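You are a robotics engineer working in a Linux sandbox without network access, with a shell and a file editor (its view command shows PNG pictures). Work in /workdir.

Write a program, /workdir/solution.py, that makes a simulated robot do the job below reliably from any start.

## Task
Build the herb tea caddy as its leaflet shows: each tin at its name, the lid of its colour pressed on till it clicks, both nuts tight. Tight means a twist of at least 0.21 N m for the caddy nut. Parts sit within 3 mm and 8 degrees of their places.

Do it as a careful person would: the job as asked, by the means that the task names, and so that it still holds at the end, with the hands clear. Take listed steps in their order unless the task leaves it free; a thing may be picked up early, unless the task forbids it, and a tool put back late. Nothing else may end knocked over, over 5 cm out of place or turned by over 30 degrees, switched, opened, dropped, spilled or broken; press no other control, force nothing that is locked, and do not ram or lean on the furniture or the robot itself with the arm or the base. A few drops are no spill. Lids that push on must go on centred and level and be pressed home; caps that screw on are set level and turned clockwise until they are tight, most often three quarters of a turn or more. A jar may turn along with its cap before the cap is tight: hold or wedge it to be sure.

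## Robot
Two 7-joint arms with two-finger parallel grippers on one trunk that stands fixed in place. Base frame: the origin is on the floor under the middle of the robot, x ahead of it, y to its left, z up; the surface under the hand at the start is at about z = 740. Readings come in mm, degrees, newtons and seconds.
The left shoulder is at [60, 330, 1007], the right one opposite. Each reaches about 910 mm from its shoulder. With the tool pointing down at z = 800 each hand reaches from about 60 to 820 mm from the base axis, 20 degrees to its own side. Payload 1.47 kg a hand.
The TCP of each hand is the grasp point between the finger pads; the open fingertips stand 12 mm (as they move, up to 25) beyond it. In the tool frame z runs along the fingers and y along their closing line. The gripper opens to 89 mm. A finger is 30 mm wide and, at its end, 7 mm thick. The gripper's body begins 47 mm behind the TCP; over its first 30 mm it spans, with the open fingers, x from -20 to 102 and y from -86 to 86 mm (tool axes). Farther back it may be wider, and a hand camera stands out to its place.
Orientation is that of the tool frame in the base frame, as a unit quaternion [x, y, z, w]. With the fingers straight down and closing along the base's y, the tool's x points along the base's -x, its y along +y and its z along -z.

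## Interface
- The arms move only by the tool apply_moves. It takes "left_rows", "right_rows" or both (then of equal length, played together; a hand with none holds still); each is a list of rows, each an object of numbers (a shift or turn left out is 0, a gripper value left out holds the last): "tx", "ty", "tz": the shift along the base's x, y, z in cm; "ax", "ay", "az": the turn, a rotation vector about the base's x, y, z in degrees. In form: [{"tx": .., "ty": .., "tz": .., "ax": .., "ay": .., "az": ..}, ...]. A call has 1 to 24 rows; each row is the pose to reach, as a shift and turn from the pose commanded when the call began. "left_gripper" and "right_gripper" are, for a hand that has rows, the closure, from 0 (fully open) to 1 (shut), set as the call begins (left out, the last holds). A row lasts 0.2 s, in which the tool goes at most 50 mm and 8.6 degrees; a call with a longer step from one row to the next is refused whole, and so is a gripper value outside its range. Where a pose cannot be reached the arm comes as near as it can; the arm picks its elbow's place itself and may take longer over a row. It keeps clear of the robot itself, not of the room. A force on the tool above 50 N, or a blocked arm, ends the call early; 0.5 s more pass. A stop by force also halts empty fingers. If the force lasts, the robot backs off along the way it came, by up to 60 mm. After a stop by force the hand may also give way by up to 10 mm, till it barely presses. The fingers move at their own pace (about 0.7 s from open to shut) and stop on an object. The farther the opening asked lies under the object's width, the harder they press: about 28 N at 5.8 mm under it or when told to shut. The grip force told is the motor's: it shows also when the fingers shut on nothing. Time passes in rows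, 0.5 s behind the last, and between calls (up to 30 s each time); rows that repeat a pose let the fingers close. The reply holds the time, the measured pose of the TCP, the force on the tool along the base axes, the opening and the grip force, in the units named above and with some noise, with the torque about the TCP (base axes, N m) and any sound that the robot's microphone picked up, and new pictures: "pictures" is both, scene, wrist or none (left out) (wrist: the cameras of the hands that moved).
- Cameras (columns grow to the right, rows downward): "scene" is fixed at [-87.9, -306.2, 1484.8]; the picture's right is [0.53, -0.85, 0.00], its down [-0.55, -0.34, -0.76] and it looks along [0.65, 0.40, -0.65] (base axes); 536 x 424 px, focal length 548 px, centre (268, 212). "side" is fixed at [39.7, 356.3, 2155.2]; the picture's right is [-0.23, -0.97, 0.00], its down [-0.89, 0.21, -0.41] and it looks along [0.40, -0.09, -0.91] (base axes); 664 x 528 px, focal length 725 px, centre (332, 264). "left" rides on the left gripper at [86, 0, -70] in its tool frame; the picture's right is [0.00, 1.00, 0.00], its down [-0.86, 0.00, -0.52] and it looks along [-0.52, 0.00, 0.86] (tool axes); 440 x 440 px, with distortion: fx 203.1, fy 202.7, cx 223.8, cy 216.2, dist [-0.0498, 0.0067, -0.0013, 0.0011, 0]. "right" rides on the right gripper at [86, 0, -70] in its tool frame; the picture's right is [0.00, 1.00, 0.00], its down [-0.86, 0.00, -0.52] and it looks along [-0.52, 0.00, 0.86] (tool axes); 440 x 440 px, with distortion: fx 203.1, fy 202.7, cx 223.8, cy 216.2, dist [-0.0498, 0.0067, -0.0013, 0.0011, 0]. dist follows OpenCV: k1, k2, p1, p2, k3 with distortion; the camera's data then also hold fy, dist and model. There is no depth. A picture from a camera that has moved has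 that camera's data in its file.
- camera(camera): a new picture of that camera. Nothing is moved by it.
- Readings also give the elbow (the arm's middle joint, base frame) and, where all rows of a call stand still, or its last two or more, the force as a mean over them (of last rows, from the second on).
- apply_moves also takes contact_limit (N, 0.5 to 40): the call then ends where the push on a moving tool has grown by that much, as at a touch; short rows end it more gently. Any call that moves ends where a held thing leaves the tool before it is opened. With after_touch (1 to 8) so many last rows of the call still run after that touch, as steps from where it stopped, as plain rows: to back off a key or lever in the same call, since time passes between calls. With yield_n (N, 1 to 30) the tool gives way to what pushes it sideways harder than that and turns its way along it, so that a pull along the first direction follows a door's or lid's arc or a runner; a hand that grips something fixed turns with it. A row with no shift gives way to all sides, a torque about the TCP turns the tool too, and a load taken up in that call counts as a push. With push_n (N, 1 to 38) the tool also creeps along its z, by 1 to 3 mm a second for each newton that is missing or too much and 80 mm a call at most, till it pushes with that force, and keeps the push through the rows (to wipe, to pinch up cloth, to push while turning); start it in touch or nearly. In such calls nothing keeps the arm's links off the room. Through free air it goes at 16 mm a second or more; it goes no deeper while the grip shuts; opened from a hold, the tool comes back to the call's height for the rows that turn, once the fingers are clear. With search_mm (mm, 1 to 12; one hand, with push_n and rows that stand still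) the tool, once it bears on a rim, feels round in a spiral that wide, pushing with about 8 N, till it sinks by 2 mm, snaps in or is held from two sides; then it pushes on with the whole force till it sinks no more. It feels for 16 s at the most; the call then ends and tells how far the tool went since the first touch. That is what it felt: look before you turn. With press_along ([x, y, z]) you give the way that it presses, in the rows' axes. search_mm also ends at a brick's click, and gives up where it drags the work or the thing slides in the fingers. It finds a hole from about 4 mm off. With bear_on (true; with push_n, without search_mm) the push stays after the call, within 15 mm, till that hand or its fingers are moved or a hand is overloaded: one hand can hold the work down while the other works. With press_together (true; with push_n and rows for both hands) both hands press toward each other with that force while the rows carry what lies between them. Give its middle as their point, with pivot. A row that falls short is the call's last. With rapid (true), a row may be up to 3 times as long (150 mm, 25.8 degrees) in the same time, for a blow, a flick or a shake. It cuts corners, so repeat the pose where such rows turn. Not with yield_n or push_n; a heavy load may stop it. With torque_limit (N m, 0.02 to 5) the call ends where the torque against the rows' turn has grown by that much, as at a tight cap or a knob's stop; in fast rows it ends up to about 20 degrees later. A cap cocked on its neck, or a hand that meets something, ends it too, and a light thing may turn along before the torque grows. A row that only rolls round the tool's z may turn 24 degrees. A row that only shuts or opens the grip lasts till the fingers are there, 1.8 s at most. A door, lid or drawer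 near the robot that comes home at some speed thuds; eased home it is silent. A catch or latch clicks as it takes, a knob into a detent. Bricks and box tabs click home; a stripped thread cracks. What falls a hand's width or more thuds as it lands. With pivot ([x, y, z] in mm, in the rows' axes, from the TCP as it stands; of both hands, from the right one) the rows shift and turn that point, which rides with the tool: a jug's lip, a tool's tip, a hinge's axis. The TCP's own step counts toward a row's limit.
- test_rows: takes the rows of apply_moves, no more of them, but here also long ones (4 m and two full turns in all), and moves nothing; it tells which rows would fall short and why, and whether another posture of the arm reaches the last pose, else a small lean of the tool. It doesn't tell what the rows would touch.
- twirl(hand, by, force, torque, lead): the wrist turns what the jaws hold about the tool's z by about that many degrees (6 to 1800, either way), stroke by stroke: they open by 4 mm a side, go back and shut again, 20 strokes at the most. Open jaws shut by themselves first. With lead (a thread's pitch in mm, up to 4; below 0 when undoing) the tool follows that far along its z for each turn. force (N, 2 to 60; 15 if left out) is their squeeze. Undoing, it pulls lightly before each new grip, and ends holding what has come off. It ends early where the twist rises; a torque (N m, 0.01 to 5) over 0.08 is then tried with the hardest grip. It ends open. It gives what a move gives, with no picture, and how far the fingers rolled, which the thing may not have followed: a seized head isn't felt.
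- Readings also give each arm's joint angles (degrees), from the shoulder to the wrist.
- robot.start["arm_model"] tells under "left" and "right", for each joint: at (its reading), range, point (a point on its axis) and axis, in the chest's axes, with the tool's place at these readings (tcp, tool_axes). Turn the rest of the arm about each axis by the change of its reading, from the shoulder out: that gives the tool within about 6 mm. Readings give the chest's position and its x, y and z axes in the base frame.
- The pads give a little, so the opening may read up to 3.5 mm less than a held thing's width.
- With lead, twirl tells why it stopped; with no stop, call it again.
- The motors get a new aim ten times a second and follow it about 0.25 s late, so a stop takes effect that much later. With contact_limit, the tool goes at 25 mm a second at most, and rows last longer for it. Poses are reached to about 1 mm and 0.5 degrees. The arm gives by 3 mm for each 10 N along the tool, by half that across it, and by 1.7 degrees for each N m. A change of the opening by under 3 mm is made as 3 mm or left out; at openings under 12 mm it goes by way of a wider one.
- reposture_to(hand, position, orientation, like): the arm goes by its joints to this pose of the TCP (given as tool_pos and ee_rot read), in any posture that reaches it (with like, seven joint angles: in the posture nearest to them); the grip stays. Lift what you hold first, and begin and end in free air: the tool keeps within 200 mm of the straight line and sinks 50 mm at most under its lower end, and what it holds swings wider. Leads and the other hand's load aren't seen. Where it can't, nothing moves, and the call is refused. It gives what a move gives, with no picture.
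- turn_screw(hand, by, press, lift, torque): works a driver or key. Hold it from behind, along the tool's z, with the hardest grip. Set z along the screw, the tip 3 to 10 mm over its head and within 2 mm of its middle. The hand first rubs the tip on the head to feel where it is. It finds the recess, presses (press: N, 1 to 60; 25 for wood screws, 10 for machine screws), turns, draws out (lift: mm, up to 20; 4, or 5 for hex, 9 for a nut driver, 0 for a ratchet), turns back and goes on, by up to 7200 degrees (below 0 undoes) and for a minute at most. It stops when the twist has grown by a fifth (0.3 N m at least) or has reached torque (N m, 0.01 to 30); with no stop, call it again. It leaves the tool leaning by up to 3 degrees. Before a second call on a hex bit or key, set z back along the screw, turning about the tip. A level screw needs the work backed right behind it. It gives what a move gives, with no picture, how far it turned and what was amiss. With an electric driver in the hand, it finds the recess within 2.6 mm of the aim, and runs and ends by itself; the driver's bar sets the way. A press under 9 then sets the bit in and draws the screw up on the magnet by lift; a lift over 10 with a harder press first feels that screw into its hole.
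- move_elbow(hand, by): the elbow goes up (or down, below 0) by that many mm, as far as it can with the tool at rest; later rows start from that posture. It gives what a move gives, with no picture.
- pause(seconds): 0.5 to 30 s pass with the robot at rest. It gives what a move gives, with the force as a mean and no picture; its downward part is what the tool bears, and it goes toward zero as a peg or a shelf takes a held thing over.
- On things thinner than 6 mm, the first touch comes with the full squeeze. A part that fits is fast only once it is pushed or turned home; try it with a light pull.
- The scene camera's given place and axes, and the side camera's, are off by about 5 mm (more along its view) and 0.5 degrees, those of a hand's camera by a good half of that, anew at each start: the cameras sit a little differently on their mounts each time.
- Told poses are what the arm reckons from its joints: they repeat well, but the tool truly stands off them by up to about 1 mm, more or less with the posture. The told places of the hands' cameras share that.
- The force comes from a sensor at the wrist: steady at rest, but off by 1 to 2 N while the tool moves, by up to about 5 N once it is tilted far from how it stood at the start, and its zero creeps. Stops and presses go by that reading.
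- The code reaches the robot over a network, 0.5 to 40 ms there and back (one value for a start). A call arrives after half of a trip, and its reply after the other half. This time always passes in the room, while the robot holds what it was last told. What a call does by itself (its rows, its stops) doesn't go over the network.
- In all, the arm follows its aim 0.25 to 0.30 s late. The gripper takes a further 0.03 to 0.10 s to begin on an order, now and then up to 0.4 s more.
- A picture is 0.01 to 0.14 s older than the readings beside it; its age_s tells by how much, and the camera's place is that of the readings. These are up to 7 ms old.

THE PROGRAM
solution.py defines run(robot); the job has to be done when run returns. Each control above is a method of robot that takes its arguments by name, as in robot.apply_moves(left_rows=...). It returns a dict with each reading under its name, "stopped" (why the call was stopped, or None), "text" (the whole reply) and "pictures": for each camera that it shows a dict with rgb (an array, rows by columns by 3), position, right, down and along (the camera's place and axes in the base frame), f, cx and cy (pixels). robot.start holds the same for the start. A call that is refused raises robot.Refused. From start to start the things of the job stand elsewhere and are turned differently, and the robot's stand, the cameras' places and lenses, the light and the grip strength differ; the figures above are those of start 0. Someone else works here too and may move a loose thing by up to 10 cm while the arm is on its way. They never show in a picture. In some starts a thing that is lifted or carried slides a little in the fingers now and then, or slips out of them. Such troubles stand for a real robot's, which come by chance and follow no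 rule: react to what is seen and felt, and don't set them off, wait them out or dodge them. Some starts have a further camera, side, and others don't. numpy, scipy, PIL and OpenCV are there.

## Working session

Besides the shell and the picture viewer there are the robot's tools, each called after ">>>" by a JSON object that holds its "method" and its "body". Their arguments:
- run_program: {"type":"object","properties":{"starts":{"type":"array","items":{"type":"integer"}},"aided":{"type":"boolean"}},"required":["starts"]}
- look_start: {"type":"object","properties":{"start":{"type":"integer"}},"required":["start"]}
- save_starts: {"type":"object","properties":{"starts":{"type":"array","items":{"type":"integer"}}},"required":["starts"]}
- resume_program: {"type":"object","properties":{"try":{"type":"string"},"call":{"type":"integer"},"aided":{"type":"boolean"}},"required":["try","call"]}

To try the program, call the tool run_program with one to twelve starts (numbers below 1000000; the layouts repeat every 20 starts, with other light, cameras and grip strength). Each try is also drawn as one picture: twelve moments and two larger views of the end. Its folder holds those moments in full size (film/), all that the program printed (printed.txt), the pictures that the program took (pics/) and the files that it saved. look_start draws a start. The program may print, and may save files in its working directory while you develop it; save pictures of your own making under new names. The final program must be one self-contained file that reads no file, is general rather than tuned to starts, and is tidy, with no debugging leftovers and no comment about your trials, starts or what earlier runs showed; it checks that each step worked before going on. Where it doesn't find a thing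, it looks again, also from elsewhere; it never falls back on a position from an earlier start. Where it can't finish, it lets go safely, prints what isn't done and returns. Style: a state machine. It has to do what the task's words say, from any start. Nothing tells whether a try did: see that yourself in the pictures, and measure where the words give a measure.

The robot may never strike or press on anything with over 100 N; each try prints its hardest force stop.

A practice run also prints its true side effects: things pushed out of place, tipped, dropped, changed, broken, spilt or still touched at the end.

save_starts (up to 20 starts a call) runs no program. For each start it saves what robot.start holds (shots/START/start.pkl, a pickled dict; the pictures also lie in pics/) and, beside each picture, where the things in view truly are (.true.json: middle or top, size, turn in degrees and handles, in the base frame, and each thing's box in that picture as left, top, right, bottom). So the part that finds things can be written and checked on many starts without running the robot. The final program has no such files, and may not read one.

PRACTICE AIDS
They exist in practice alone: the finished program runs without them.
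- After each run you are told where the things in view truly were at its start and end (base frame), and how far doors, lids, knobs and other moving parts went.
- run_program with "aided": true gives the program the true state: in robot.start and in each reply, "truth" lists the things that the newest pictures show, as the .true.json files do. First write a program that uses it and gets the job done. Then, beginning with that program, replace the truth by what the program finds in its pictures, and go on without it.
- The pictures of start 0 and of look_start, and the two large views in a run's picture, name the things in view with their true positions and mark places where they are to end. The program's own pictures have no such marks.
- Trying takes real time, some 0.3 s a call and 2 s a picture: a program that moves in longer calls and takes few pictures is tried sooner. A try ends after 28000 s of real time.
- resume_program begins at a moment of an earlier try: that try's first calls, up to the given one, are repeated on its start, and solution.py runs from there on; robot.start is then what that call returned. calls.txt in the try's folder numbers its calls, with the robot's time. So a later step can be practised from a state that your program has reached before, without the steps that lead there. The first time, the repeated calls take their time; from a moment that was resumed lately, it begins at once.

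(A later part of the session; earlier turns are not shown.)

```bash
cd /workdir && cat src/p6_job.py
```

```text
# ---------------------------------------------------------------- the job

# Where the cameras stand for a look over the table, as the left arm takes them; mirrored for the right.
LOOKOUTS = {"left": ((500, 570, 1080), (660, 580, 1110), (540, 420, 1100), (640, 280, 1130),
                     (480, 230, 1080), (560, 80, 1110)),
            "right": ((470, -10, 1080), (660, -30, 1130), (560, -140, 1080), (680, -230, 1110),
                      (470, -280, 1080))}
MOST_TROUBLES = 8
HARDEST_PRESS = 45.0
TIGHT = 0.3


class Job:
    """The state machine. Each state does one step, checks it and returns the next state."""

    def __init__(self, robot):
        self.link = Link(robot)
        self.left, self.right = Arm(self.link, "left"), Arm(self.link, "right")
        self.scene = Scene()
        self.planner = Planner(self.scene, self.left, self.right)
        self.arm, self.part, self.plan = self.left, self.scene.parts[0], None
        self.turn = 0
        self.surveyed = self.inspected = False
        self.last_seen = None
        self.visits = collections.Counter()

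    def run(self, state):
        while state:
            self.visits[self.part, state.__name__] += 1
            try:
                if state == self.pick and self.visits[self.part, "pick"] > MOST_TROUBLES + 3:
                    raise Trouble("it has been taken up too often")
                state = state()
            except Trouble as trouble:
                print(f"{self.part.name}: {trouble}")
                self.part.troubles += 1
                if self.part.troubles > MOST_TROUBLES + 2:
                    break
                state = self.recover if self.part.troubles <= MOST_TROUBLES else self.give_up
        missing = [part.name for part in self.scene.parts if not part.done]
        print("Not done: " + ", ".join(missing) if missing else "The caddy is built.")

    # ------------------------------------------------------------ moves and looks that states share

    def travel(self, goal, gap=None):
        arm = self.arm
        arm.play(self.scene.route(arm, goal, max(arm.gap, gap or 0)), gap)
        if arm.pose.apart(goal) > 3:
            arm.move(goal)

    def park(self):
        self.travel(self.arm.posed(np.array([300.0, 520.0 * self.arm.side, 1060.0]), -UP, 180))

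    def use(self, arm):
        if arm is not self.arm:
            self.park()
            self.arm = arm

    def look_at(self, point, height, twist):
        """A view from about that height, with the tool pointing at the point."""
        arm = self.arm
        for lean in range(0, 41, 8):
            way = arm.leaning(point, lean)
            tool = arm.posed(point - way * height, way, twist)
            if arm.slack(tool) > 0:
                break
        self.travel(arm.drawn_in(tool), None if arm.held else FULL_GAP)
        return arm.look()

    def look_over_table(self, shift=(0, 0, 0)):
        views = {}
        for arm in (self.right, self.left):
            self.use(arm)
            for lens in np.add(LOOKOUTS[arm.name], shift):
                tool = arm.posed(lens, arm.leaning(lens, 31), 180)
                self.travel(arm.drawn_in(tool.shifted(-tool.R @ arm.camera.mount.p)), FULL_GAP)
                views.setdefault(arm, []).append(arm.look())
            if not self.surveyed:
                arm.camera.take_balance([view.rgb for view in views[arm]])
        return views[self.right] + views[self.left]

    def follow_box(self, view):
        """Keep track of the box. Tells whether it was still about where it had been."""
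        scene = self.scene
        if scene.track_box([view]):
            return True
        print("The box is not where it was.")
        centre = scene.box.pose.p
        seats = [part for part in scene.parts if part.seat]
        for height in (230, 300):
            views = [self.look_at(centre, height, twist) for twist in (80, 180, 280)]
            for part in seats:
                part.pose = None
            found = scene.find(scene.box, views, (centre[:2] - 300, centre[:2] + 300))
            scene.carry_along()
            if found and scene.track_box(views):
                return False
        raise Trouble("the box is not to be seen")

    def off_centre(self, part):
        """Whether it is worth while to slide this tin or lid toward the middle of its cell."""
        return norm((part.seat.p - part.place.p) * LEVEL) > 1.9 and self.visits[part, "centre"] < 3

    def goal(self):
        """The tool's pose with the held part in its place."""
        target = self.plan.spot or self.scene.target(self.part).turned(spin(self.turn))
        return target @ self.arm.hold.inverse()

    # ------------------------------------------------------------ states

    def survey(self):
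        """Find all things, and find out how the cameras sit on the hands."""
        scene = self.scene
        views = self.look_over_table((0, 15 * self.part.troubles, 10 * self.part.troubles))
        if not scene.find(scene.box, views):
            raise Trouble("the box is not to be seen")
        scene.find(scene.leaflet, views, BACK_AREA)
        close = [self.look_at(scene.box.pose.p, 125, twist) for twist in (180, 290, 60)]
        own = [view for view in views if view.camera is self.left.camera] + close
        for reaches in ((8, 6, 4, 3), FINE, FINE):
            fit([scene.box], own, [], STANDING, reaches, camera=self.left.camera)
        lids = [lid for lid in scene.of_kind(LID) if scene.find(lid, views)]
        for reaches in (COARSE, FINE):
            fit([scene.box] + lids, views + close, [], LOOSE, reaches, camera=self.right.camera)
        fit([scene.box], own, [], STANDING)
        for arm in (self.left, self.right):
            arm.find_fingers([view for view in views + close if view.camera is arm.camera])
        scene.find(scene.leaflet, views, BACK_AREA)
        for lid in lids:
            lid.pose = None
        for thing in scene.of_kind(LID) + scene.of_kind(TIN, HANDLE, LONG_DIVIDER, CROSS_DIVIDER, NUT) + scene.mats:
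            scene.find(thing, views + close)
        scene.stands = [Thing("stands", stands_shape(part.shape.solids[0].half[0]), part.pose)
                        for part in scene.of_kind(LONG_DIVIDER, CROSS_DIVIDER) if part.pose]
        self.surveyed = True
        return self.choose

    def choose(self):
        """Take up the leaflet's next part."""
        left_over = [part for part in self.scene.parts if not part.done]
        if not left_over:
            return self.finish
        self.part = left_over[0]
        if not self.planner.box_in_reach(self.scene.box.pose):
            return self.fetch_box
        if self.part.handling is HANDLE and not self.inspected:
            return self.inspect
        return self.locate if self.part.pose else self.search

    def fetch_box(self):
        """Slide the box within reach by its nearer lug."""
        self.use(self.left)
        scene, arm = self.scene, self.arm
        grips = [Pose((s * 121, 0, tip_length(35) - 12), downward(yaw)) for s in SIGNS for yaw in (0, 180)]
        goal = self.planner.box_shift()
        grip = min(grips, key=lambda g: strain(arm, scene.box.pose @ g) + strain(arm, goal @ g))
        self.travel((scene.box.pose @ grip).shifted(UP * APPROACH), 60)
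        if self.follow_box(arm.look()):
            tool = scene.box.pose @ grip
            if arm.feel(tool, 4, 4):
                raise Trouble("the fingers met something at the box")
            arm.grip(0)
            if abs(arm.gap - 35) > 5:
                raise Trouble("the fingers missed the box")
            arm.feel(goal @ grip, 25, 4)
            scene.box.pose = scene.box.pose.turned(spin(heading(arm.pose.x) - heading(tool.x)), tool.p)
            scene.box.pose = scene.box.pose.shifted((arm.pose.p - tool.p) * LEVEL)
            scene.carry_along()
            arm.grip(60)
            arm.move(arm.pose.shifted(UP * APPROACH))
            self.follow_box(self.look_at(scene.box.pose.p, 125, arm.twist(arm.pose)))
        if not self.planner.box_in_reach(scene.box.pose):
            raise Trouble("the box is still out of reach")
        return self.choose

    def search(self):
        """Look for the part round where it last was, then all over the table."""
        scene, part = self.scene, self.part
        if part.pose:
            self.last_seen = part.middle
        part.pose = part.seat = None
        if self.last_seen is not None:
            centre = self.last_seen * LEVEL + UP * (TABLE + 20)
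            self.use(min((self.left, self.right), key=lambda arm: norm(centre - arm.shoulder)))
            views = [self.look_at(centre, 220, twist) for twist in (70, 180, 290)]
            scene.track_box(views)
            if scene.find(part, views, (centre[:2] - 230, centre[:2] + 230)):
                return self.locate
        self.last_seen = None
        if scene.find(part, self.look_over_table((0, -20 * part.troubles, 10 * part.troubles))):
            return self.locate
        raise Trouble("it is not to be seen")

    def locate(self):
        """Look at the part from close by and settle how to take it."""
        part = self.part
        for _ in range(3):
            self.plan = plan = self.planner.plan(part)
            self.use(plan.arm)
            before = part.pose
            tool = before @ plan.grip
            if part.tilt > 4 and len(part.views) > 3:
                twist = 180 + wrap(self.arm.twist(tool) - 90, 200)
                part.views = part.views + [self.look_at(part.middle, 120, twist)]
            self.travel(tool.shifted(-tool.z * APPROACH), plan.gap)
            if not self.sight(self.arm.look()):
                return self.search
            tool = part.pose @ plan.grip
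            if part.pose.apart(before) < 5 and self.arm.reaches(tool):
                return self.pick
        return self.pick

    def sight(self, view):
        """Correct the loose part's pose by a new view. Tells whether it shows there."""
        part, scene = self.part, self.scene
        before, slack = part.pose, LOOSE if part.shape.round and part.tilt < 45 else RESTING
        if not scene.refit(part, part.views + [view], slack):
            starts = [before.shifted(spin(a)[:, 0] * 7) for a in range(0, 360, 60)]
            if not scene.refit(part, [view], RESTING, starts):
                return False
            part.views = []
        part.views = part.views + [view]
        return True

    def pick(self):
        """Go down round the part, look once more, shut the fingers and lift."""
        arm, part, plan = self.arm, self.part, self.plan
        tool = part.pose @ plan.grip
        arm.move(tool.shifted(-tool.z * APPROACH))
        if arm.feel(tool, 4, 4) and arm.feel(tool, 4) and norm(arm.pose.p - tool.p) > 2:
            part.shunned.append(tool)
            raise Trouble("the fingers met something on the way down")
        if not self.sight(arm.look()):
            raise Trouble("it is not between the fingers")
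        tool = part.pose @ plan.grip
        if norm(tool.p - arm.pose.p) > 1.5:
            arm.feel(Pose(tool.p, arm.pose.R), 4)
        hold = centred(part, arm.pose.inverse() @ part.pose)
        arm.grip(0)
        if abs(arm.gap - part.shape.width) > 3:
            part.shunned.append(tool)
            raise Trouble(f"the fingers shut to {arm.gap:.0f} mm")
        arm.held, arm.hold, part.seat, part.views = part, hold, None, []
        start = arm.pose
        arm.play([start.shifted(UP * z) for z in (4, 10, 20, 35, 52, APPROACH, APPROACH)])
        return self.aim

    def aim(self):
        """Hold the part over its place and measure how it sits in the fingers."""
        arm, part, scene = self.arm, self.part, self.scene
        hover = UP * (APPROACH if self.plan.spot else part.handling.hover)
        for _ in range(4):
            if not self.plan.spot:
                self.turn = self.planner.setting(arm, part, arm.hold, scene.target(part), part.handling.spins)[1]
                if self.turn is None:
                    return self.set_aside
            goal = self.goal()
            self.travel(goal.shifted(hover))
            view = arm.look()
            if not scene.refit(part, [view], HELD_FAST, (), view.tool.R):
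                print("UNSEEN in the fingers")
            arm.hold = view.tool.inverse() @ part.pose
            if not self.plan.spot:
                if not self.follow_box(view):
                    continue
                if part.tin and scene.refit(part.tin, [view], SLIDING):
                    part.tin.seat = scene.box.pose.inverse() @ part.tin.pose
            if self.goal().apart(goal) < 5:
                return self.set_down if self.plan.spot else self.insert
        raise Trouble("it does not come to rest over its place")

    def set_aside(self):
        """Choose a spot for a part that sits too badly in the fingers to be put in."""
        self.plan.spot = self.planner.spot(self.arm, self.part, self.arm.hold, UPRIGHT)[1]
        if not self.plan.spot:
            raise Trouble("there is no room to set it down")
        return self.aim

    def set_down(self):
        """Set the part on its spot and let go."""
        arm, goal = self.arm, self.goal()
        arm.move(goal.shifted(UP * 25))
        for _ in range(3):
            if not arm.feel(goal.shifted(-UP * 12), 3) or arm.pose.p[2] < goal.p[2] + 5:
                break
        else:
            raise Trouble("something is in the way on the spot")
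        self.let_go(self.plan.gap)
        self.part.views = [arm.look()]
        return self.locate if self.scene.refit(self.part, self.part.views, RESTING) else self.search

    def let_go(self, gap):
        arm = self.arm
        arm.held = None
        arm.grip(gap)
        start = arm.pose
        arm.play([start.shifted(-start.z * back) for back in (5, 12, 25, 45, APPROACH, APPROACH)])

    def insert(self):
        """Lower the part into its place, feeling round where it bears on an edge."""
        arm, way, goal = self.arm, self.part.handling, self.goal()
        arm.play([goal.shifted(UP * (way.hover - down)) for down in (0, 6, 12, 12)])
        for attempt in range(5):
            arm.feel(goal.shifted(-UP * 4), way.touch)
            if arm.pose.p[2] < goal.p[2] + 2.8:
                return self.tighten if way is NUT else self.release
            if attempt < 4:
                reach, turn, push = way.wiggle
                arm.wiggle(goal, reach * (1 + attempt / 4), turn, push)
        raise Trouble("it does not go in")

    def release(self):
        part = self.part
        seat = self.scene.box.pose.inverse() @ part.pose
        home = part.place.p[2] - (NUT_TRAVEL if part.handling is NUT else 0)
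        part.seat = Pose(seat.p * LEVEL + UP * home, spin(heading(seat.x)))
        self.let_go(part.shape.width + part.handling.release)
        return self.verify

    def verify(self):
        """See that the part sits in its place."""
        scene, part = self.scene, self.part
        self.arm.grip(FULL_GAP)
        views = [self.arm.look()]
        if not (self.follow_box(views[0]) and scene.refit(part, views, SEATED)):
            views = [self.look_at(part.pose.p, 100, twist) for twist in (100, 260)]
            if not (self.follow_box(views[-1]) and scene.refit(part, views, SEATED)):
                raise Trouble("it does not show in its place")
        part.seat, part.views = scene.box.pose.inverse() @ part.pose, views
        if norm((part.pose.p - scene.target(part).p) * LEVEL) > (5 if part.handling is TIN else 2.5):
            raise Trouble("it sits off its place")
        if part.tin:
            return self.press
        if part.handling is TIN and self.off_centre(part):
            return self.centre
        part.done = True
        return self.choose

    def centre(self):
        """Take a tin that stands off the middle of its cell by its top or its lid, and slide it there."""
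        arm, part = self.arm, self.part
        grip, gap = top_grip(part, 0), part.shape.width + part.handling.release
        turn = self.planner.setting(arm, part, grip.inverse(), part.pose, ANY_SPIN)[1]
        if turn is None:
            raise Trouble("there is no room to centre it")
        tool = part.pose.turned(spin(turn)) @ grip
        self.travel(tool.shifted(UP * APPROACH), gap)
        if arm.feel(tool, 4, 4):
            raise Trouble("the fingers met something on the way down")
        shift = (self.scene.box.pose.out(part.place.p) - part.pose.p) * LEVEL
        arm.grip(0)
        arm.feel(tool.shifted(shift), 3, 1.0)
        for moved in filter(None, (part, part.tin)):
            moved.seat = Pose(moved.place.p * LEVEL + UP * moved.seat.p[2])
        self.scene.carry_along()
        self.let_go(gap)
        return self.inspect if part.tin else self.verify

    def press(self):
        """Press the lid home with the shut fingertips."""
        arm, lid = self.arm, self.part
        top = self.scene.box.pose.out(lid.seat.p * LEVEL + UP * lid.place.p[2])
        tool = Pose(top + UP * tip_length(0), downward(heading(-arm.pose.x)))
        arm.move(tool.shifted(UP * 25), 0)
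        arm.grip(0)
        rest = arm.reading("force")
        arm.feel(tool.shifted(-UP * 6), 4)
        if abs(arm.pose.p[2] - tool.p[2]) > 3:
            raise Trouble("it does not lie level on its tin")
        snapped, push = False, 0.0
        while not snapped and push < HARDEST_PRESS - 2 and arm.pose.p[2] > tool.p[2] - 5:
            depth = min(2.5, (HARDEST_PRESS - push) / 4)
            arm.play([Pose(tool.p * LEVEL + UP * (arm.pose.p[2] - depth), tool.R)] * 2)
            snapped, push = "snap" in self.link.reply["text"], (arm.reading("force") - rest)[2]
        arm.move(tool.shifted(UP * 40), within=4)
        if not snapped:
            raise Trouble("it does not click")
        lid.seat = lid.seat.shifted(UP * (LID_HOME - LID_SET))
        lid.done = True
        return self.choose

    def inspect(self):
        """Before the handle covers them, see that all tins stand in the middle of their cells."""
        self.use(self.left)
        scene = self.scene
        views = [self.look_at(scene.box.pose.p, 150, twist) for twist in (100, 260)]
        if not self.follow_box(views[-1]):
            return self.choose
        scene.track_box(views)
        for lid in scene.of_kind(LID):
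            if scene.refit(lid, views, SEATED):
                lid.seat = scene.box.pose.inverse() @ lid.pose
        for self.part in filter(self.off_centre, scene.of_kind(LID)):
            return self.centre
        self.inspected = True
        return self.choose

    def tighten(self):
        """Screw the nut down in short strokes that keep the fingers clear of the handle."""
        arm, nut = self.arm, self.part
        centre, gap = arm.pose, nut.shape.width + nut.handling.release
        rest = arm.reading("force")

        def arc(first, last, step=8.0):
            return [centre.turned(spin(a)) for a in np.linspace(first, last, 1 + math.ceil(abs(last - first) / step))]

        def regrip():
            now = wrap(heading(arm.pose.x) - heading(centre.x))
            arm.play(arc(now, now) * 2 + arc(now, STROKE), gap)
            arm.grip(0)
            if abs(arm.gap - nut.shape.width) > 3:
                raise Trouble("the fingers lost it")

        arm.play(arc(0, -STROKE, 5), push_n=4)
        arm.held = None
        for stroke in range(60):
            regrip()
            hard = arm.play(arc(STROKE, -STROKE) + arc(-STROKE, -STROKE), torque_limit=TIGHT)
            if hard or arm.reading("wrist_torque")[2] > 0.15:
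                regrip()
                arm.play(arc(STROKE, -STROKE, 3))
                regrip()
                reply = self.link.act("twirl", hand=arm.name, by=20, force=40, torque=TIGHT)
                if "rose to the torque" in reply["text"]:
                    nut.pose = self.scene.target(nut)
                    return self.release
            give = np.clip(0.08 * (arm.reading("force") - rest), -0.3, 0.3) * LEVEL
            centre = centre.shifted(give - UP * (2 * STROKE / 360) * (stroke < 42))
        raise Trouble("it does not get tight")

    def recover(self):
        """Get the hand clear after a trouble and go back to a state that looks afresh."""
        arm, part = self.arm, self.part
        if not self.surveyed:
            return self.survey
        if arm.held and abs(arm.gap - part.shape.width) < 4:
            arm.move(arm.drawn_in(arm.pose.shifted(UP * max(0, TABLE + 90 - part.bottom))), within=4)
            return self.aim
        dropped, arm.held = arm.held, None
        if arm.reading("finger_force") > 12:
            arm.grip(min(FULL_GAP, arm.gap + 8))
        back = max(0, TABLE + 100 - hand(arm.pose, arm.gap).bottom)
        arm.move(arm.drawn_in(arm.pose.shifted(-arm.pose.z * back)), within=4)
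        if not part.done:
            part.seat = None
        return self.search if dropped or not part.pose else self.choose

    def give_up(self):
        """Put down what the hand holds and leave."""
        arm = self.arm
        if arm.held:
            places, rooms = self.planner.free_ground(arm.held, 25)
            near = np.linalg.norm((places - arm.shoulder) * LEVEL, axis=1) < 660
            shift = places[np.argmax(rooms - 1000 * ~near)] - arm.held.middle * LEVEL - UP * arm.held.bottom
            tool = arm.pose.shifted(shift)
            self.travel(tool.shifted(UP * APPROACH))
            arm.feel(tool.shifted(-UP * 15), 4)
        self.let_go(min(FULL_GAP, arm.gap + 12))
        return self.finish

    def finish(self):
        self.park()


def run(robot):
    job = Job(robot)
    job.park()
    job.run(job.survey)
```

```bash
cd /workdir && cat build.py dev/shim.py dev/res.py dev/off.py dev/xlib.py dev/xarm.py dev/x1.py; cat lg; ls runs | tail -20
```

```text
import os,sys,glob,re
src=''.join(open(f).read() for f in sorted(glob.glob('/workdir/src/p[0-9]_*.py')))
if len(sys.argv)>1 and sys.argv[1]=='final':
    open('/workdir/solution.py','w').write(src)
else:
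    states=re.findall(r'\n    def (\w+)\(self\):',src[src.index('-- states\n'):])
    stop=sys.argv[1] if len(sys.argv)>1 else None
    open('/workdir/solution.py','w').write(src+f'\nSTOP_AFTER={stop!r}\nSTATES={states!r}\nORACLE={int(os.environ.get("ORACLE",0))}\nEXTRA={int(os.environ.get("EXTRA",0))}\n'+open('/workdir/dev/shim.py').read())
compile(open('/workdir/solution.py').read(),'s','exec'); print(len(src.split('\n')),'lines')


# ================= development shim =================
import pickle, time, traceback
np.set_printoptions(suppress=True, precision=1, linewidth=200)
DEV = dict(calls=0, pics=0, log=[], job=None, t0=time.process_time())
def ps(P):
    return '[%.1f %.1f %.1f|%.1f/%.1f]' % (*P.p, heading(P.x), min(angle(P.z, UP), angle(P.z, -UP)))
_ask = Link.ask
def ask(self, control, **a):
    DEV['calls'] += 1
    r = _ask(self, control, **a)
    if control == 'camera':
        DEV['pics'] += 1; DEV['truth'] = r.get('truth')
        if DEV['pics'] == 1: print('TRUTH', str(DEV['truth'])[:300], list(r))
        return r
    if 'left_tool_pos' in r:
        n = a.get('hand') or ('left' if 'left_rows' in a else 'right')
        extra = [l for l in r['text'].split('\n') if not l.startswith(('clock', 'left_', 'right_', 'chest', 'left j', 'right j'))]
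        extra = '|'.join(extra).replace("the force on the tool changed by as much as was asked; the commanded pose now lies on the row's line, as far along as the tool got", 'TOUCH')
        P = Pose(r[n + '_tool_pos'], Rotation.from_quat(r[n + '_ee_rot']).as_matrix())
        opts = {k: (round(v, 2) if isinstance(v, float) else v) for k, v in a.items() if not k.endswith('_rows') and k != 'press_along'}
        print('      #%d %s n%d %s -> %s F%s T%.2f g%.1f/%.0f %s' % (DEV['calls'], n[0], len(a.get(n + '_rows', ())), opts or '', ps(P), r[n + '_force'], r[n + '_wrist_torque'][2], r[n + '_finger_gap'], r[n + '_finger_force'], extra[:260]))
    return r
Link.ask = ask
_look = Arm.look
def look(self):
    v = _look(self); v.index = DEV['pics']; v.gap = self.gap
    DEV['log'].append(dict(kind='view', index=v.index, call=DEV['calls'], arm=self.name, tool=(v.tool.p, v.tool.R), gap=self.gap, offset=self.offset.p, truth=DEV['truth'], held=self.held and (self.held.name, self.hold.p, self.hold.R), state=DEV.get('states', [0])[-1], rgb=cv2.imencode('.png', v.rgb)[1]))
    return v
Arm.look = look
def snap(tag):
    j = DEV['job']; sc = j.scene
    T = [(t.name, t.pose.p, t.pose.R) for t in (sc.box, sc.leaflet, *sc.parts, *sc.mats) if t.pose]
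    cams = {a.name: dict(mount=(a.camera.mount.p, a.camera.mount.R), told=(a.camera.told.p, a.camera.told.R), focal=a.camera.focal, centre=a.camera.centre, dist=a.camera.dist, balance=a.camera.balance, offset=a.offset.p) for a in (j.left, j.right)}
    DEV['log'].append(dict(kind='snap', tag=tag, pics=DEV['pics'], call=DEV['calls'], things=T, cams=cams, part=j.part.name))
_refit = Scene.refit
def refit(self, thing, views, slack, starts=(), axes=np.eye(3)):
    before = thing.pose
    DEV['log'].append(dict(kind='refit', name=thing.name, before=(before.p, before.R), views=[v.index for v in views], slack=slack, axes=axes))
    ok = _refit(self, thing, views, slack, starts, axes)
    e, c = evidence(thing, views[-1:], self.others(thing))
    print('    refit %s v%d(%d) %s e%.2f c%.2f d%s r%s -> %s' % (thing.name, views[-1].index, len(views), 'ok' if ok else 'FAIL', e, c, (thing.pose.p - before.p) @ axes, rotvec(thing.pose.R @ before.R.T) @ axes, ps(thing.pose)))
    snap('refit ' + thing.name)
    return oracle(thing, before, ok, views[-1], self.others(thing))
NAMES = {'herb caddy box': 'box', 'chamomile tin': 'yellow tin', 'mint tin': 'green tin', 'horchata tin': 'pink tin', 'aniseed tin': 'blue tin', 'guayusa tin': 'purple tin', 'verbena tin': 'orange tin', 'caddy handle': 'handle'}
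def entries(t):
    if isinstance(t, dict):
        return [t] if 'centre' in t else [e for v in t.values() for e in entries(v)]
    return [e for v in t for e in entries(v)] if isinstance(t, (list, tuple)) else []
def oracle(thing, before, ok, view, others):
    n = thing.name.replace('first ', '').replace('second ', '')
    E = [e for e in entries(DEV.get('truth')) if NAMES.get(e['name'], e['name'].replace('tin lid', 'lid')) == n]
    if not E: return ok
    q = min(E, key=lambda e: norm(e['centre'] - thing.middle)); c = np.array(q['centre'], float)
    if n == 'box':
        DEV['bias'] = (thing.pose.p - c - UP * 15) if ok and norm(thing.pose.p - c - UP * 15) < 4 else DEV.get('bias', 0)
        print('        true box d%s yaw%.1f' % (thing.pose.p - c - UP * 15, wrap(heading(thing.pose.x) - q['yaw'], 180))); return ok
    d = thing.middle - c; dt = min(thing.tilt, 180 - thing.tilt) - q['tilt']
    dy = 0 if thing.shape.round else wrap(heading(thing.pose.x) - q['yaw'], 180)
    bad = not ok or norm(d * LEVEL) > 3.2 or abs(d[2]) > 3 or abs(dt) > 4
    print('        true %s d%s tilt%.0f(%d) yaw%.1f %s' % (n, d, dt, q['tilt'], dy, 'MISS' if bad else ''))
    if not (ORACLE and bad) or q['tilt'] > 40 or norm(thing.at(before).middle - c) > 15: return ok
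    DEV.setdefault('miss', []).append('%s/%s' % (n, DEV['states'][-1][0]))
    flat = swing(before.z, UP) @ before.R; flat = flat if thing.shape.round else spin(-wrap(heading(flat[:, 0]) - q['yaw'], 180)) @ flat
    held = DEV['job'].arm.held is thing
    axes = [view.tool.y * s for s in SIGNS] if held else [spin(a)[:, 0] for a in range(0, 360, 15)]
    P = [Pose(c + R[:, 2] * thing.shape.height / 2, R) for R in (rot(a * q['tilt']) @ flat for a in axes)]
    thing.pose = max(P, key=lambda p: merit(thing.at(p), [view], others))
    return True
_grip = Arm.grip
def grip(self, gap):
    state = DEV.get('states', [[0]])[-1][0]
    if EXTRA and state in ('release', 'set_down') and gap > 0: self.look()
    _grip(self, gap)
    if EXTRA and state == 'pick' and gap == 0: self.look()
Arm.grip = grip
Scene.refit = refit
_find = Scene.find
def find(self, thing, views, area=AREA):
    t = time.process_time(); ok = _find(self, thing, views, area)
    print('    find %s %s' % (thing.name, 'e%.2f c%.2f ' % evidence(thing, views, self.others(thing)) + ps(thing.pose) if ok else 'NONE'), '%.0fs' % (time.process_time() - t))
    return ok
Scene.find = find
_plan = Planner.plan
def plan(self, part):
    t = time.process_time(); p = _plan(self, part); tool = part.pose @ p.grip
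    print('    plan %s %s tool %s tw%.0f slack%.0f pitch%.0f gap%.0f spot %s %.1fs' % (part.name, p.arm.name, ps(tool), p.arm.twist(tool), p.arm.slack(tool), angle(p.grip.z, -UP), p.gap, p.spot and ps(p.spot), time.process_time() - t))
    return p
Planner.plan = plan
class Stop(BaseException): pass
def wrap_state(name):
    f = getattr(Job, name)
    def g(self):
        print('  %s: %s  (call %d, pic %d, clock %.0f, cpu %.0f)' % (name.upper(), self.part.name, DEV['calls'], DEV['pics'], self.link.reply['clock'], time.process_time() - DEV['t0']))
        DEV.setdefault('states', []).append((name, self.part.name))
        if name == 'choose' and STOP_AFTER and (STOP_AFTER == 'survey' or any(p.done and p.name == STOP_AFTER for p in self.scene.parts)): raise Stop
        try:
            return f(self)
        except (ArithmeticError, AttributeError, TypeError, ValueError, LookupError) as e:
            print(traceback.format_exc()); DEV.setdefault('troubles', []).append(traceback.format_exc()[-200:]); raise Trouble('BUG')
        except Trouble as e:
            print('  !!TROUBLE', e); DEV.setdefault('troubles', []).append('%s/%s: %s' % (self.part.name, name, str(e)[:70])); raise
        finally:
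            snap(name)
    g.__name__ = name
    setattr(Job, name, g)
if ORACLE:
    MOST_TROUBLES = 4
    _finish = Job.finish
    def finish(self):
        if self.part.done: return _finish(self)
        DEV.setdefault('skipped', []).append(self.part.name)
        for p in self.scene.parts:
            if p is self.part or p.tin is self.part: p.done, p.seat = True, None
        self.inspected = True
        return self.choose
    Job.finish = finish
for _n in STATES: wrap_state(_n)
_init = Job.__init__
def init(self, robot):
    _init(self, robot); DEV['job'] = self
Job.__init__ = init
_run = run
def run(robot):
    try:
        _run(robot)
    except Stop:
        pass
    except Exception:
        print(traceback.format_exc()); DEV.setdefault('troubles', []).append(traceback.format_exc()[-400:])
    pickle.dump(DEV['log'], open('log.pkl', 'wb'))
    j = DEV['job']
    for a in (j.left, j.right):
        d = a.camera.told.inverse() @ a.camera.mount; print('mount', a.name, a.offset.p, d.p, np.round(rotvec(d.R) * 10) / 10)
    print(' ' * 2600)
    print('SUMMARY calls %d pics %d clock %.0f cpu %.0f searches %d; skipped %s; miss %s; not done %s; troubles %s' % (DEV['calls'], DEV['pics'], j.link.reply['clock'], time.process_time() - DEV['t0'], sum(s[0] == 'search' for s in DEV['states']), DEV.get('skipped'), DEV.get('miss'), [p.name for p in j.scene.parts if not p.done][:3], DEV.get('troubles')))
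# res.py RUN CALL EXP.py : solution.py that restores the job's state at that call and runs exp(job)
import sys,os,glob,pickle,base64,subprocess
run,call,exp=sys.argv[1],int(sys.argv[2]),sys.argv[3]
L=pickle.load(open(glob.glob(f'/workdir/runs/{run}*')[0]+'/log.pkl','rb'))
S=[e for e in L if e['kind']=='snap' and e['call']<=call+int(os.environ.get('AHEAD',1))][-1]
V=[e for e in L if e['kind']=='view' and e['call']<=call+1][-1]
first=[e for e in L if e['kind']=='snap' and e['tag']=='survey'][0]
subprocess.run([sys.executable,'/workdir/build.py'])
blob=base64.b64encode(pickle.dumps((S,V['held'],V['arm'],first['things']))).decode()
open('/workdir/solution.py','a').write(f'''
import base64
def _run(robot):
    S, held, armname, first = pickle.loads(base64.b64decode({blob!r}))
    job = Job(robot); sc = job.scene; mats = list(sc.mats); job.surveyed = True
    job.arm = job.left if armname == 'left' else job.right
    for a in (job.left, job.right):
        c = S['cams'][a.name]; a.camera.mount, a.camera.told, a.camera.balance, a.offset = Pose(*c['mount']), Pose(*c['told']), c['balance'], Pose(c['offset'])
    named = {{t.name: t for t in (sc.box, sc.leaflet, *sc.parts)}}
    for n, p, R in S['things']: (mats.pop(0) if n == 'mat' else named[n]).pose = Pose(p, R)
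    sc.stands = [Thing("stands", stands_shape(named[n].shape.solids[0].half[0]), Pose(p, R)) for n, p, R in first if 'divider' in n]
    job.part = named[S['part']]
    for p in sc.parts[:sc.parts.index(job.part)]:
        p.done = True
        seat = sc.box.pose.inverse() @ p.pose
        p.seat = seat if norm(seat.p - p.place.p) < 12 else None
    if held and job.arm.reading('finger_force') > 12:
        job.arm.held, job.arm.hold = named[held[0]], Pose(held[1], held[2]); job.plan = Plan(job.arm, job.arm.hold.inverse(), job.arm.gap + 20, 0)
        job.arm.held.pose = job.arm.pose @ job.arm.hold
    DEV['states'] = [('resume', job.part.name)]
    exp(job)
'''+open(exp).read())
compile(open('/workdir/solution.py').read(),'s','exec')
import pickle,sys,time,glob,numpy as np
sys.path.insert(0,'/workdir')
from mont import mont
for f in sorted(glob.glob('/workdir/src/p[1-5]_*.py')): exec(compile(open(f).read(),f,'exec'))
np.set_printoptions(suppress=True,precision=1,linewidth=170)
TRUTH=pickle.load(open('/workdir/truth.pkl','rb'))
NAMES={'herb caddy box':'box','long divider':'long divider','cross divider':'cross divider','chamomile tin':'yellow tin','mint tin':'green tin','horchata tin':'pink tin','aniseed tin':'blue tin','guayusa tin':'purple tin','verbena tin':'orange tin','caddy handle':'handle'}
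def myname(n): return NAMES.get(n,n.replace('tin lid','lid'))
def loadviews(run):
    S=pickle.load(open(f'/workdir/runs/{run}/shots.pkl','rb')); cams={}; V=[]
    for p in S:
        if 'tool' not in p: continue
        T=Pose(*p['tool'])
        if p['cam'] not in cams: cams[p['cam']]=Camera(p,T); cams[p['cam']].take_balance([q['rgb'] for q in S if q['cam']==p['cam']]); cams[p['cam']].name=p['cam']
        v=View(cams[p['cam']],p,p['gap']); v.tag=p['tag']; V.append(v)
    return V,cams
def overlay(v,things,sc=2,others=None,fingers=False):
    im=cv2.resize(v.rgb,None,fx=sc,fy=sc,interpolation=cv2.INTER_CUBIC)
    for t in things:
        m=visible_marks(t,v,[o for o in (things if others is None else others) if o is not t])
        for u in (v.project(m[:,:3])+.5)*sc-.5: cv2.circle(im,(int(u[0]*16),int(u[1]*16)),14,(255,0,0),-1,cv2.LINE_AA,4)
    if fingers:
        c=cv2.resize(v.open_pixels([]),None,fx=sc,fy=sc); im[(c>.3)&(c<.7)]=(0,255,255)
    return im
def shape_of(n):
    k=n.split()
    if k[-1]=='lid': return lid_shape(k[0])
    if k[-1]=='tin': return tin_shape(k[0])
    return dict(box=box_shape,leaflet=leaflet_shape,handle=handle_shape,nut=nut_shape,long=lambda:divider_shape(89.5,(-30,30)),cross=lambda:divider_shape(59.5,()),mat=lambda:mat_shape(160,139))[k[0]]()
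def found(s): return [Thing(n,shape_of(n),Pose(p,R)) for n,p,R in pickle.load(open(f'/workdir/dev/found{s}.pkl','rb'))]
def survey(s): return loadviews(glob.glob(f'/workdir/runs/01[67]_start{s}')[0].split('/')[-1])
def crop(v,things,p,size=300,sc=4,others=None):
    u=v.project(np.array([p],float))[0]; M=np.array([[sc,0,size/2-sc*u[0]],[0,sc,size/2-sc*u[1]]])
    im=cv2.warpAffine(v.rgb,M,(size,size),flags=cv2.INTER_CUBIC)
    for t in things:
        m=visible_marks(t,v,[o for o in (things if others is None else others) if o is not t])
        for w in v.project(m[:,:3])@M[:,:2].T+M[:,2]: cv2.circle(im,(int(w[0]*16),int(w[1]*16)),16,(255,0,0),-1,cv2.LINE_AA,4)
    return im
class Log:
    def __init__(s,run):
        run=glob.glob(f'/workdir/runs/{run}*')[0]; s.run=run; s.start=int(run.split('start')[-1])
        s.L=pickle.load(open(run+'/log.pkl','rb')); s.snaps=[e for e in s.L if e['kind']=='snap']; s.refits=[e for e in s.L if e['kind']=='refit']
        s.cams={}
        st=pickle.load(open('/workdir/shots/0/start.pkl','rb'))
        for n,c in s.snaps[-1]['cams'].items():
            cam=Camera(dict(st['pictures'][n],f=c['focal'][0],fy=c['focal'][1],cx=c['centre'][0],cy=c['centre'][1],dist=c['dist']),Pose())
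            cam.mount,cam.told,cam.balance,cam.name=Pose(*c['mount']),Pose(*c['told']),c['balance'],n; s.cams[n]=cam
        s.raw={e['index']:e for e in s.L if e['kind']=='view'}; s.V={}
    def view(s,i):
        if i not in s.V:
            e=s.raw[i]; cam=s.cams[e['arm']]; P=Pose(*e['tool'])
            if 'offset' in e: P=P@Pose(e['offset']).inverse()@Pose(s.snaps[-1]['cams'][e['arm']]['offset'])
            s.V[i]=View(cam,cv2.imdecode(e['rgb'],1),P,gripper_solids(e['gap'])[:8]); s.V[i].index=i; s.V[i].gap=e['gap']; s.V[i].truth=e.get('truth')
        return s.V[i]
    def survey(s):
        n=[e for e in s.snaps if e['tag']=='survey'][0]['pics']
        return [s.view(i) for i in sorted(s.raw) if i<=n]
    def scene(s,pic=None,tag=None,last=True):
        E=[e for e in s.snaps if (pic is None or e['pics']==pic) and (tag is None or e['tag']==tag)]
        e=E[-1 if last else 0]; sc=Scene(); mats=list(sc.mats)
        for n,p,R in e['things']:
            t=mats.pop(0) if n=='mat' else [t for t in (sc.box,sc.leaflet,*sc.parts) if t.name==n][0]
            t.pose=Pose(p,R)
        return sc
def ps(P): return '[%.1f %.1f %.1f|%.0f/%.0f]' % (*P.p, heading(P.x), min(angle(P.z, UP), angle(P.z, -UP))) if P else None
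def true_of(v,name,near):
    n=name.replace('first ','').replace('second ',''); E=[e for e in (v['truth'] if isinstance(v,dict) else v.truth) or [] if myname(e['name'])==n]
    return min(E,key=lambda e:norm(e['centre']-near)) if E else None
R22=['022_start%d'%s for s in (42,45,49,53,54,57)]
import numpy as np, pickle, cv2, math, time
from scipy.spatial.transform import Rotation as Rot
def Rz(a): return Rot.from_euler('z',a,degrees=True).as_matrix()
def Ry(a): return Rot.from_euler('y',a,degrees=True).as_matrix()
def Rx(a): return Rot.from_euler('x',a,degrees=True).as_matrix()
DOWN=np.diag([-1.,1,-1])
def ori(yaw=0,pitch=0,roll=0): return Rz(yaw)@Ry(-pitch)@Rx(roll)@DOWN
class X:
    def __init__(s,robot):
        s.r=robot; s.last=robot.start; s.shots=[]; s.verbose=True
        s.cmd={h:s.pose(h) for h in('left','right')}
    def pose(s,h):
        return np.array(s.last[h+'_tool_pos'],float),Rot.from_quat(s.last[h+'_ee_rot']).as_matrix()
    def go(s,h,p,R=None,grip=None,step=40,astep=8,hold=1,**kw):
        p0,R0=s.cmd[h]; p=np.array(p,float)
        if R is None: R=R0
        rv=Rot.from_matrix(R@R0.T).as_rotvec(degrees=True)
        n=max(1,math.ceil(np.linalg.norm(p-p0)/step),math.ceil(np.linalg.norm(rv)/astep))
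        if n+hold>24:
            s.go(h,(p+p0)/2,Rot.from_rotvec(rv/2,degrees=True).as_matrix()@R0,grip,step,astep,0,**kw)
            return s.go(h,p,R,grip,step,astep,hold,**kw)
        rows=[]
        for k in list(range(1,n+1))+[n]*hold:
            d=(p-p0)*k/n/10; a=rv*k/n
            rows.append(dict(tx=d[0],ty=d[1],tz=d[2],ax=a[0],ay=a[1],az=a[2]))
        a={h+'_rows':rows}
        if grip is not None: a[h+'_gripper']=grip
        s.last=s.r.apply_moves(**a,**kw)
        s.cmd[h]=(p,R)
        q,Q=s.pose(h)
        if s.last['stopped'] or kw.get('push_n'): s.cmd[h]=(q,Q)
        if s.verbose: print('go',h,np.round(p,1),'err',np.round(q-p,1),np.round(Rot.from_matrix(Q@R.T).as_rotvec(degrees=True),1),'F',s.last[h+'_force'],'gap',s.last[h+'_finger_gap'],s.last[h+'_finger_force'],'q',s.last[h+'_joint angles'],s.last['stopped'] or '')
        return s.last
    def shot(s,h,tag=''):
        r=s.r.camera(camera=h); pic=dict(r['pictures'][h]); s.last=r if 'left_tool_pos' in r else s.last; pic['reply']={k:v for k,v in r.items() if k not in('pictures','truth')}
        if h in('left','right'): pic['tool']=s.pose(h); pic['gap']=s.last[h+'_finger_gap']
        pic['tag']=tag; pic['cam']=h; pic['truth']=r.get('truth'); s.shots.append(pic); return pic
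    def save(s): pickle.dump(s.shots,open('shots.pkl','wb'))
import pickle, time
np.set_printoptions(suppress=True,precision=1,linewidth=170)
class XA:
    def __init__(s,W,name):
        s.W=W; s.r=W.r; s.n=name; m=s.r.start.get('arm_model')
        s.sh=np.array([60,330 if name=='left' else -330,1007.]); s.sg=1 if name=='left' else -1
    def rd(s,k): return s.W.last[s.n+'_'+k]
    @property
    def pose(s): return Pose(s.rd('tool_pos'),Rotation.from_quat(s.rd('ee_rot')).as_matrix())
    def outward(s,p,z):
        d=p-s.sh; return unit(d-z*(d@z))
    def twist(s,P):
        e=s.outward(P.p,P.z); return math.degrees(math.atan2(np.cross(e,-P.x)@-P.z,e@-P.x))%360
    def orient(s,p,z,tw):
        x=-(rot(-z*tw)@s.outward(p,z)); return Pose(p,np.array([x,np.cross(z,x),z]).T)
    def span(s,P): return norm(P.p-247*P.z-76*s.outward(P.p,P.z)-s.sh)
    def rows(s,rows,**kw):
        g=kw.pop('gap',None)
        if g is not None: kw[s.n+'_gripper']=float(np.clip(1-g/FULL_GAP,0,1))
        R=[dict(tx=d[0]/10,ty=d[1]/10,tz=d[2]/10,ax=a[0],ay=a[1],az=a[2]) for d,a in rows]
        s.W.last=s.r.apply_moves(**{s.n+'_rows':R},**kw); return s.W.last
    def show(s,tag=''):
        L=s.W.last; P=s.pose
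        extra=[l for l in L['text'].split('\n') if not any(l.startswith(k) for k in('clock','left_','right_','chest','left joints','right joints'))]
        print(tag,s.n[0],P.p,'yaw %.1f tilt %.1f'%(heading(-P.x),angle(P.z,-UP)),'F',s.rd('force'),'T',s.rd('wrist_torque'),'gap',s.rd('finger_gap'),s.rd('finger_force'),'|'.join(extra).replace('the force on the tool changed by as much as was asked; the commanded pose now lies on the row\'s line, as far along as the tool got','TOUCH')[:300])
    def go(s,G,gap=None,tag='go'):
        for it in range(6):
            P=s.pose; t0=s.twist(P); est=180+s.sg*s.rd('joint angles')[6]; t0=est+wrap(t0-est); t1=s.twist(G)
            n=max(1,math.ceil(norm(G.p-P.p)/40),math.ceil((abs(t1-t0)+angle(P.z,G.z)+angle((P.p-s.sh)*[1,1,0],(G.p-s.sh)*[1,1,0]))/7))
            rv=rotvec(swing(P.z,G.z)); rows=[]
            for k in list(range(1,min(n,22)+1)):
                Q=s.orient(P.p+(G.p-P.p)*k/n,rot(rv*k/n)@P.z,t0+(t1-t0)*k/n); rows.append((Q.p-P.p,rotvec(Q.R@P.R.T)))
            s.rows(rows+rows[-1:],gap=gap)
            if n<=22: break
        e=s.pose.p-G.p
        if tag: s.show(tag+' err %.1f'%norm(e))
    def rel(s,d,a=(0,0,0),step=30,hold=1,tag='rel',**kw):
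        d=np.array(d,float);a=np.array(a,float); n=max(1,math.ceil(norm(d)/step),math.ceil(norm(a)/8))
        s.rows([(d*k/n,a*k/n) for k in list(range(1,n+1))+[n]*hold],**kw)
        if tag: s.show(tag)
    def grip(s,gap): s.rel((0,0,0),hold=1,gap=gap,tag='grip')
    def shot(s,tag=''): return s.W.shot(s.n,tag)
    def look(s,tgt,yaw,height,lean=(0,0,0),tag=''):
        R=rot(lean)@downward(yaw); al=R@np.array([-0.35,0,0.937]); cam=np.array(tgt,float)+al*height/al[2]
        s.go(Pose(cam-R@[86,0,-70.],R),tag=''); s.shot(tag)
class XW:
    def __init__(s,r): s.r=r; s.last=r.start; s.shots=[]; s.L=XA(s,'left'); s.R=XA(s,'right')
    def shot(s,h,tag=''):
        pic=dict(s.r.camera(camera=h)['pictures'][h]); pic['tag']=tag; pic['cam']=h
        if h in('left','right'):
            a=s.L if h=='left' else s.R; pic['tool']=(a.pose.p,a.pose.R); pic['gap']=a.rd('finger_gap')
        s.shots.append(pic); pickle.dump(s.shots,open('shots.pkl','wb')); return pic
def truth(W,name,cam='left'):
    r=W.r.camera(camera=cam); pic=dict(r['pictures'][cam]); pic['tag']=name; pic['cam']=cam
    if cam in('left','right'):
        a=W.L if cam=='left' else W.R; pic['tool']=(a.pose.p,a.pose.R); pic['gap']=a.rd('finger_gap')
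    pic['truth']=r.get('truth'); W.shots.append(pic); pickle.dump(W.shots,open('shots.pkl','wb'))
    T=r['truth']; T=T['things'] if isinstance(T,dict) else T
    return [t for t in T if t['name']==name]
def wig(L,amp=1.2,yw=.6,n=3):
    P=L.pose; rows=[]
    for k in range(1,25):
        a=min(1,k/12)*(k<24); rows.append((P.x*amp*a*math.sin(k*.45)+P.y*amp*a*math.sin(k*1.1),UP*yw*a*math.sin(k*.75)))
    L.rows(rows,push_n=n); L.show('  wig')
def seat(L,z,lim=4,amp=1.2,yw=.6):
    for it in range(4):
        L.rel((0,0,z-2-L.pose.p[2]),step=4,contact_limit=lim,tag='  down')
        if L.pose.p[2]<z+1.5: break
        wig(L,amp,yw)
def exp(job):
    arm = job.left; rng = np.random.default_rng(1); home = arm.told.shifted(UP * 30); r = job.link.robot
    def go(steps, **o):
        rows = [dict(zip(("tx", "ty", "tz", "ax", "ay", "az"), map(float, [*np.array(s[:3]) / 10, *s[3:]]))) for s in steps]
        job.link.reply = r.apply_moves(left_rows=rows, **o); return arm.told
    c = arm.told; P = go([[0] * 6] * 2); print('still', P.p - c.p)
    # commanded tracking: all shifts sum to zero now and then
    E = []; at = np.zeros(6)
    for k in range(24):
        g = np.r_[rng.normal(size=3) * (8, 8, 5) + (0, 0, 20), 0, 0, rng.normal() * 2] if k < 16 else at + np.r_[rng.normal(size=3) * 0.7, 0, 0, 0]
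        P = go([(g - at) / 2, g - at, g - at]); e = np.r_[P.p - c.p, rotvec(P.R @ c.R.T)] - g; print('T', np.round(g - at, 1), np.round(e, 2)); at = g; E.append(e)
    np.set_printoptions(precision=2); print('tracked sd', np.std(E, 0), np.mean(E, 0))
    # settle with time, and dither
    for k in range(4):
        g = np.r_[rng.normal(size=3) * (8, 8, 5) + (0, 0, 20), 0, 0, 0]
        P = go([(g - at) / 2, g - at, g - at]); e0 = P.p - c.p - g[:3]; at = g
        P = go([[0] * 6] * 8); e1 = P.p - c.p - g[:3]
        P = go([np.r_[np.array([1, 1, 1]) * a, 0, 0, 0] for a in (1.6, -1.3, 1.0, -0.7, 0.4, 0, 0)]); print('D', e0, e1, P.p - c.p - g[:3])
    # slow steps along one line
    for ax in (0, 1, 5):
        P0 = arm.told; out = []
        for d in [0.3] * 7 + [-0.3] * 10 + [0.3] * 3:
            P = go([np.eye(6)[ax] * d]); out.append(np.r_[P.p - P0.p, rotvec(P.R @ P0.R.T)][ax])
        print('S', ax, np.array(out))
#!/bin/bash
# lg RUN PATTERN [N] [occurrence]
f=$(ls -d /workdir/runs/$1*|head -1)/printed.txt
grep -v '^ *$' $f | sed -e "s/'contact_limit': /cl/; s/'[a-z]*_gripper': /gr/; s/stopped in row/row/; s/(left hand): //; s/(right hand): //; s/^ *//; s/(call.*clock/(t/; s/, cpu.*)/)/" | cut -c1-${W:-200} | awk -v p="$2" -v k=${4:-1} '$0~p{c++} c>=k' | head -${3:-40}
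019_start28
019_start29
019_start30
020_start0
021_start0
021_start31
021_start33
021_start34
021_start35
022_start40
022_start42
022_start44
022_start45
022_start46
022_start49
022_start51
022_start53
022_start54
022_start57
023_start54
```

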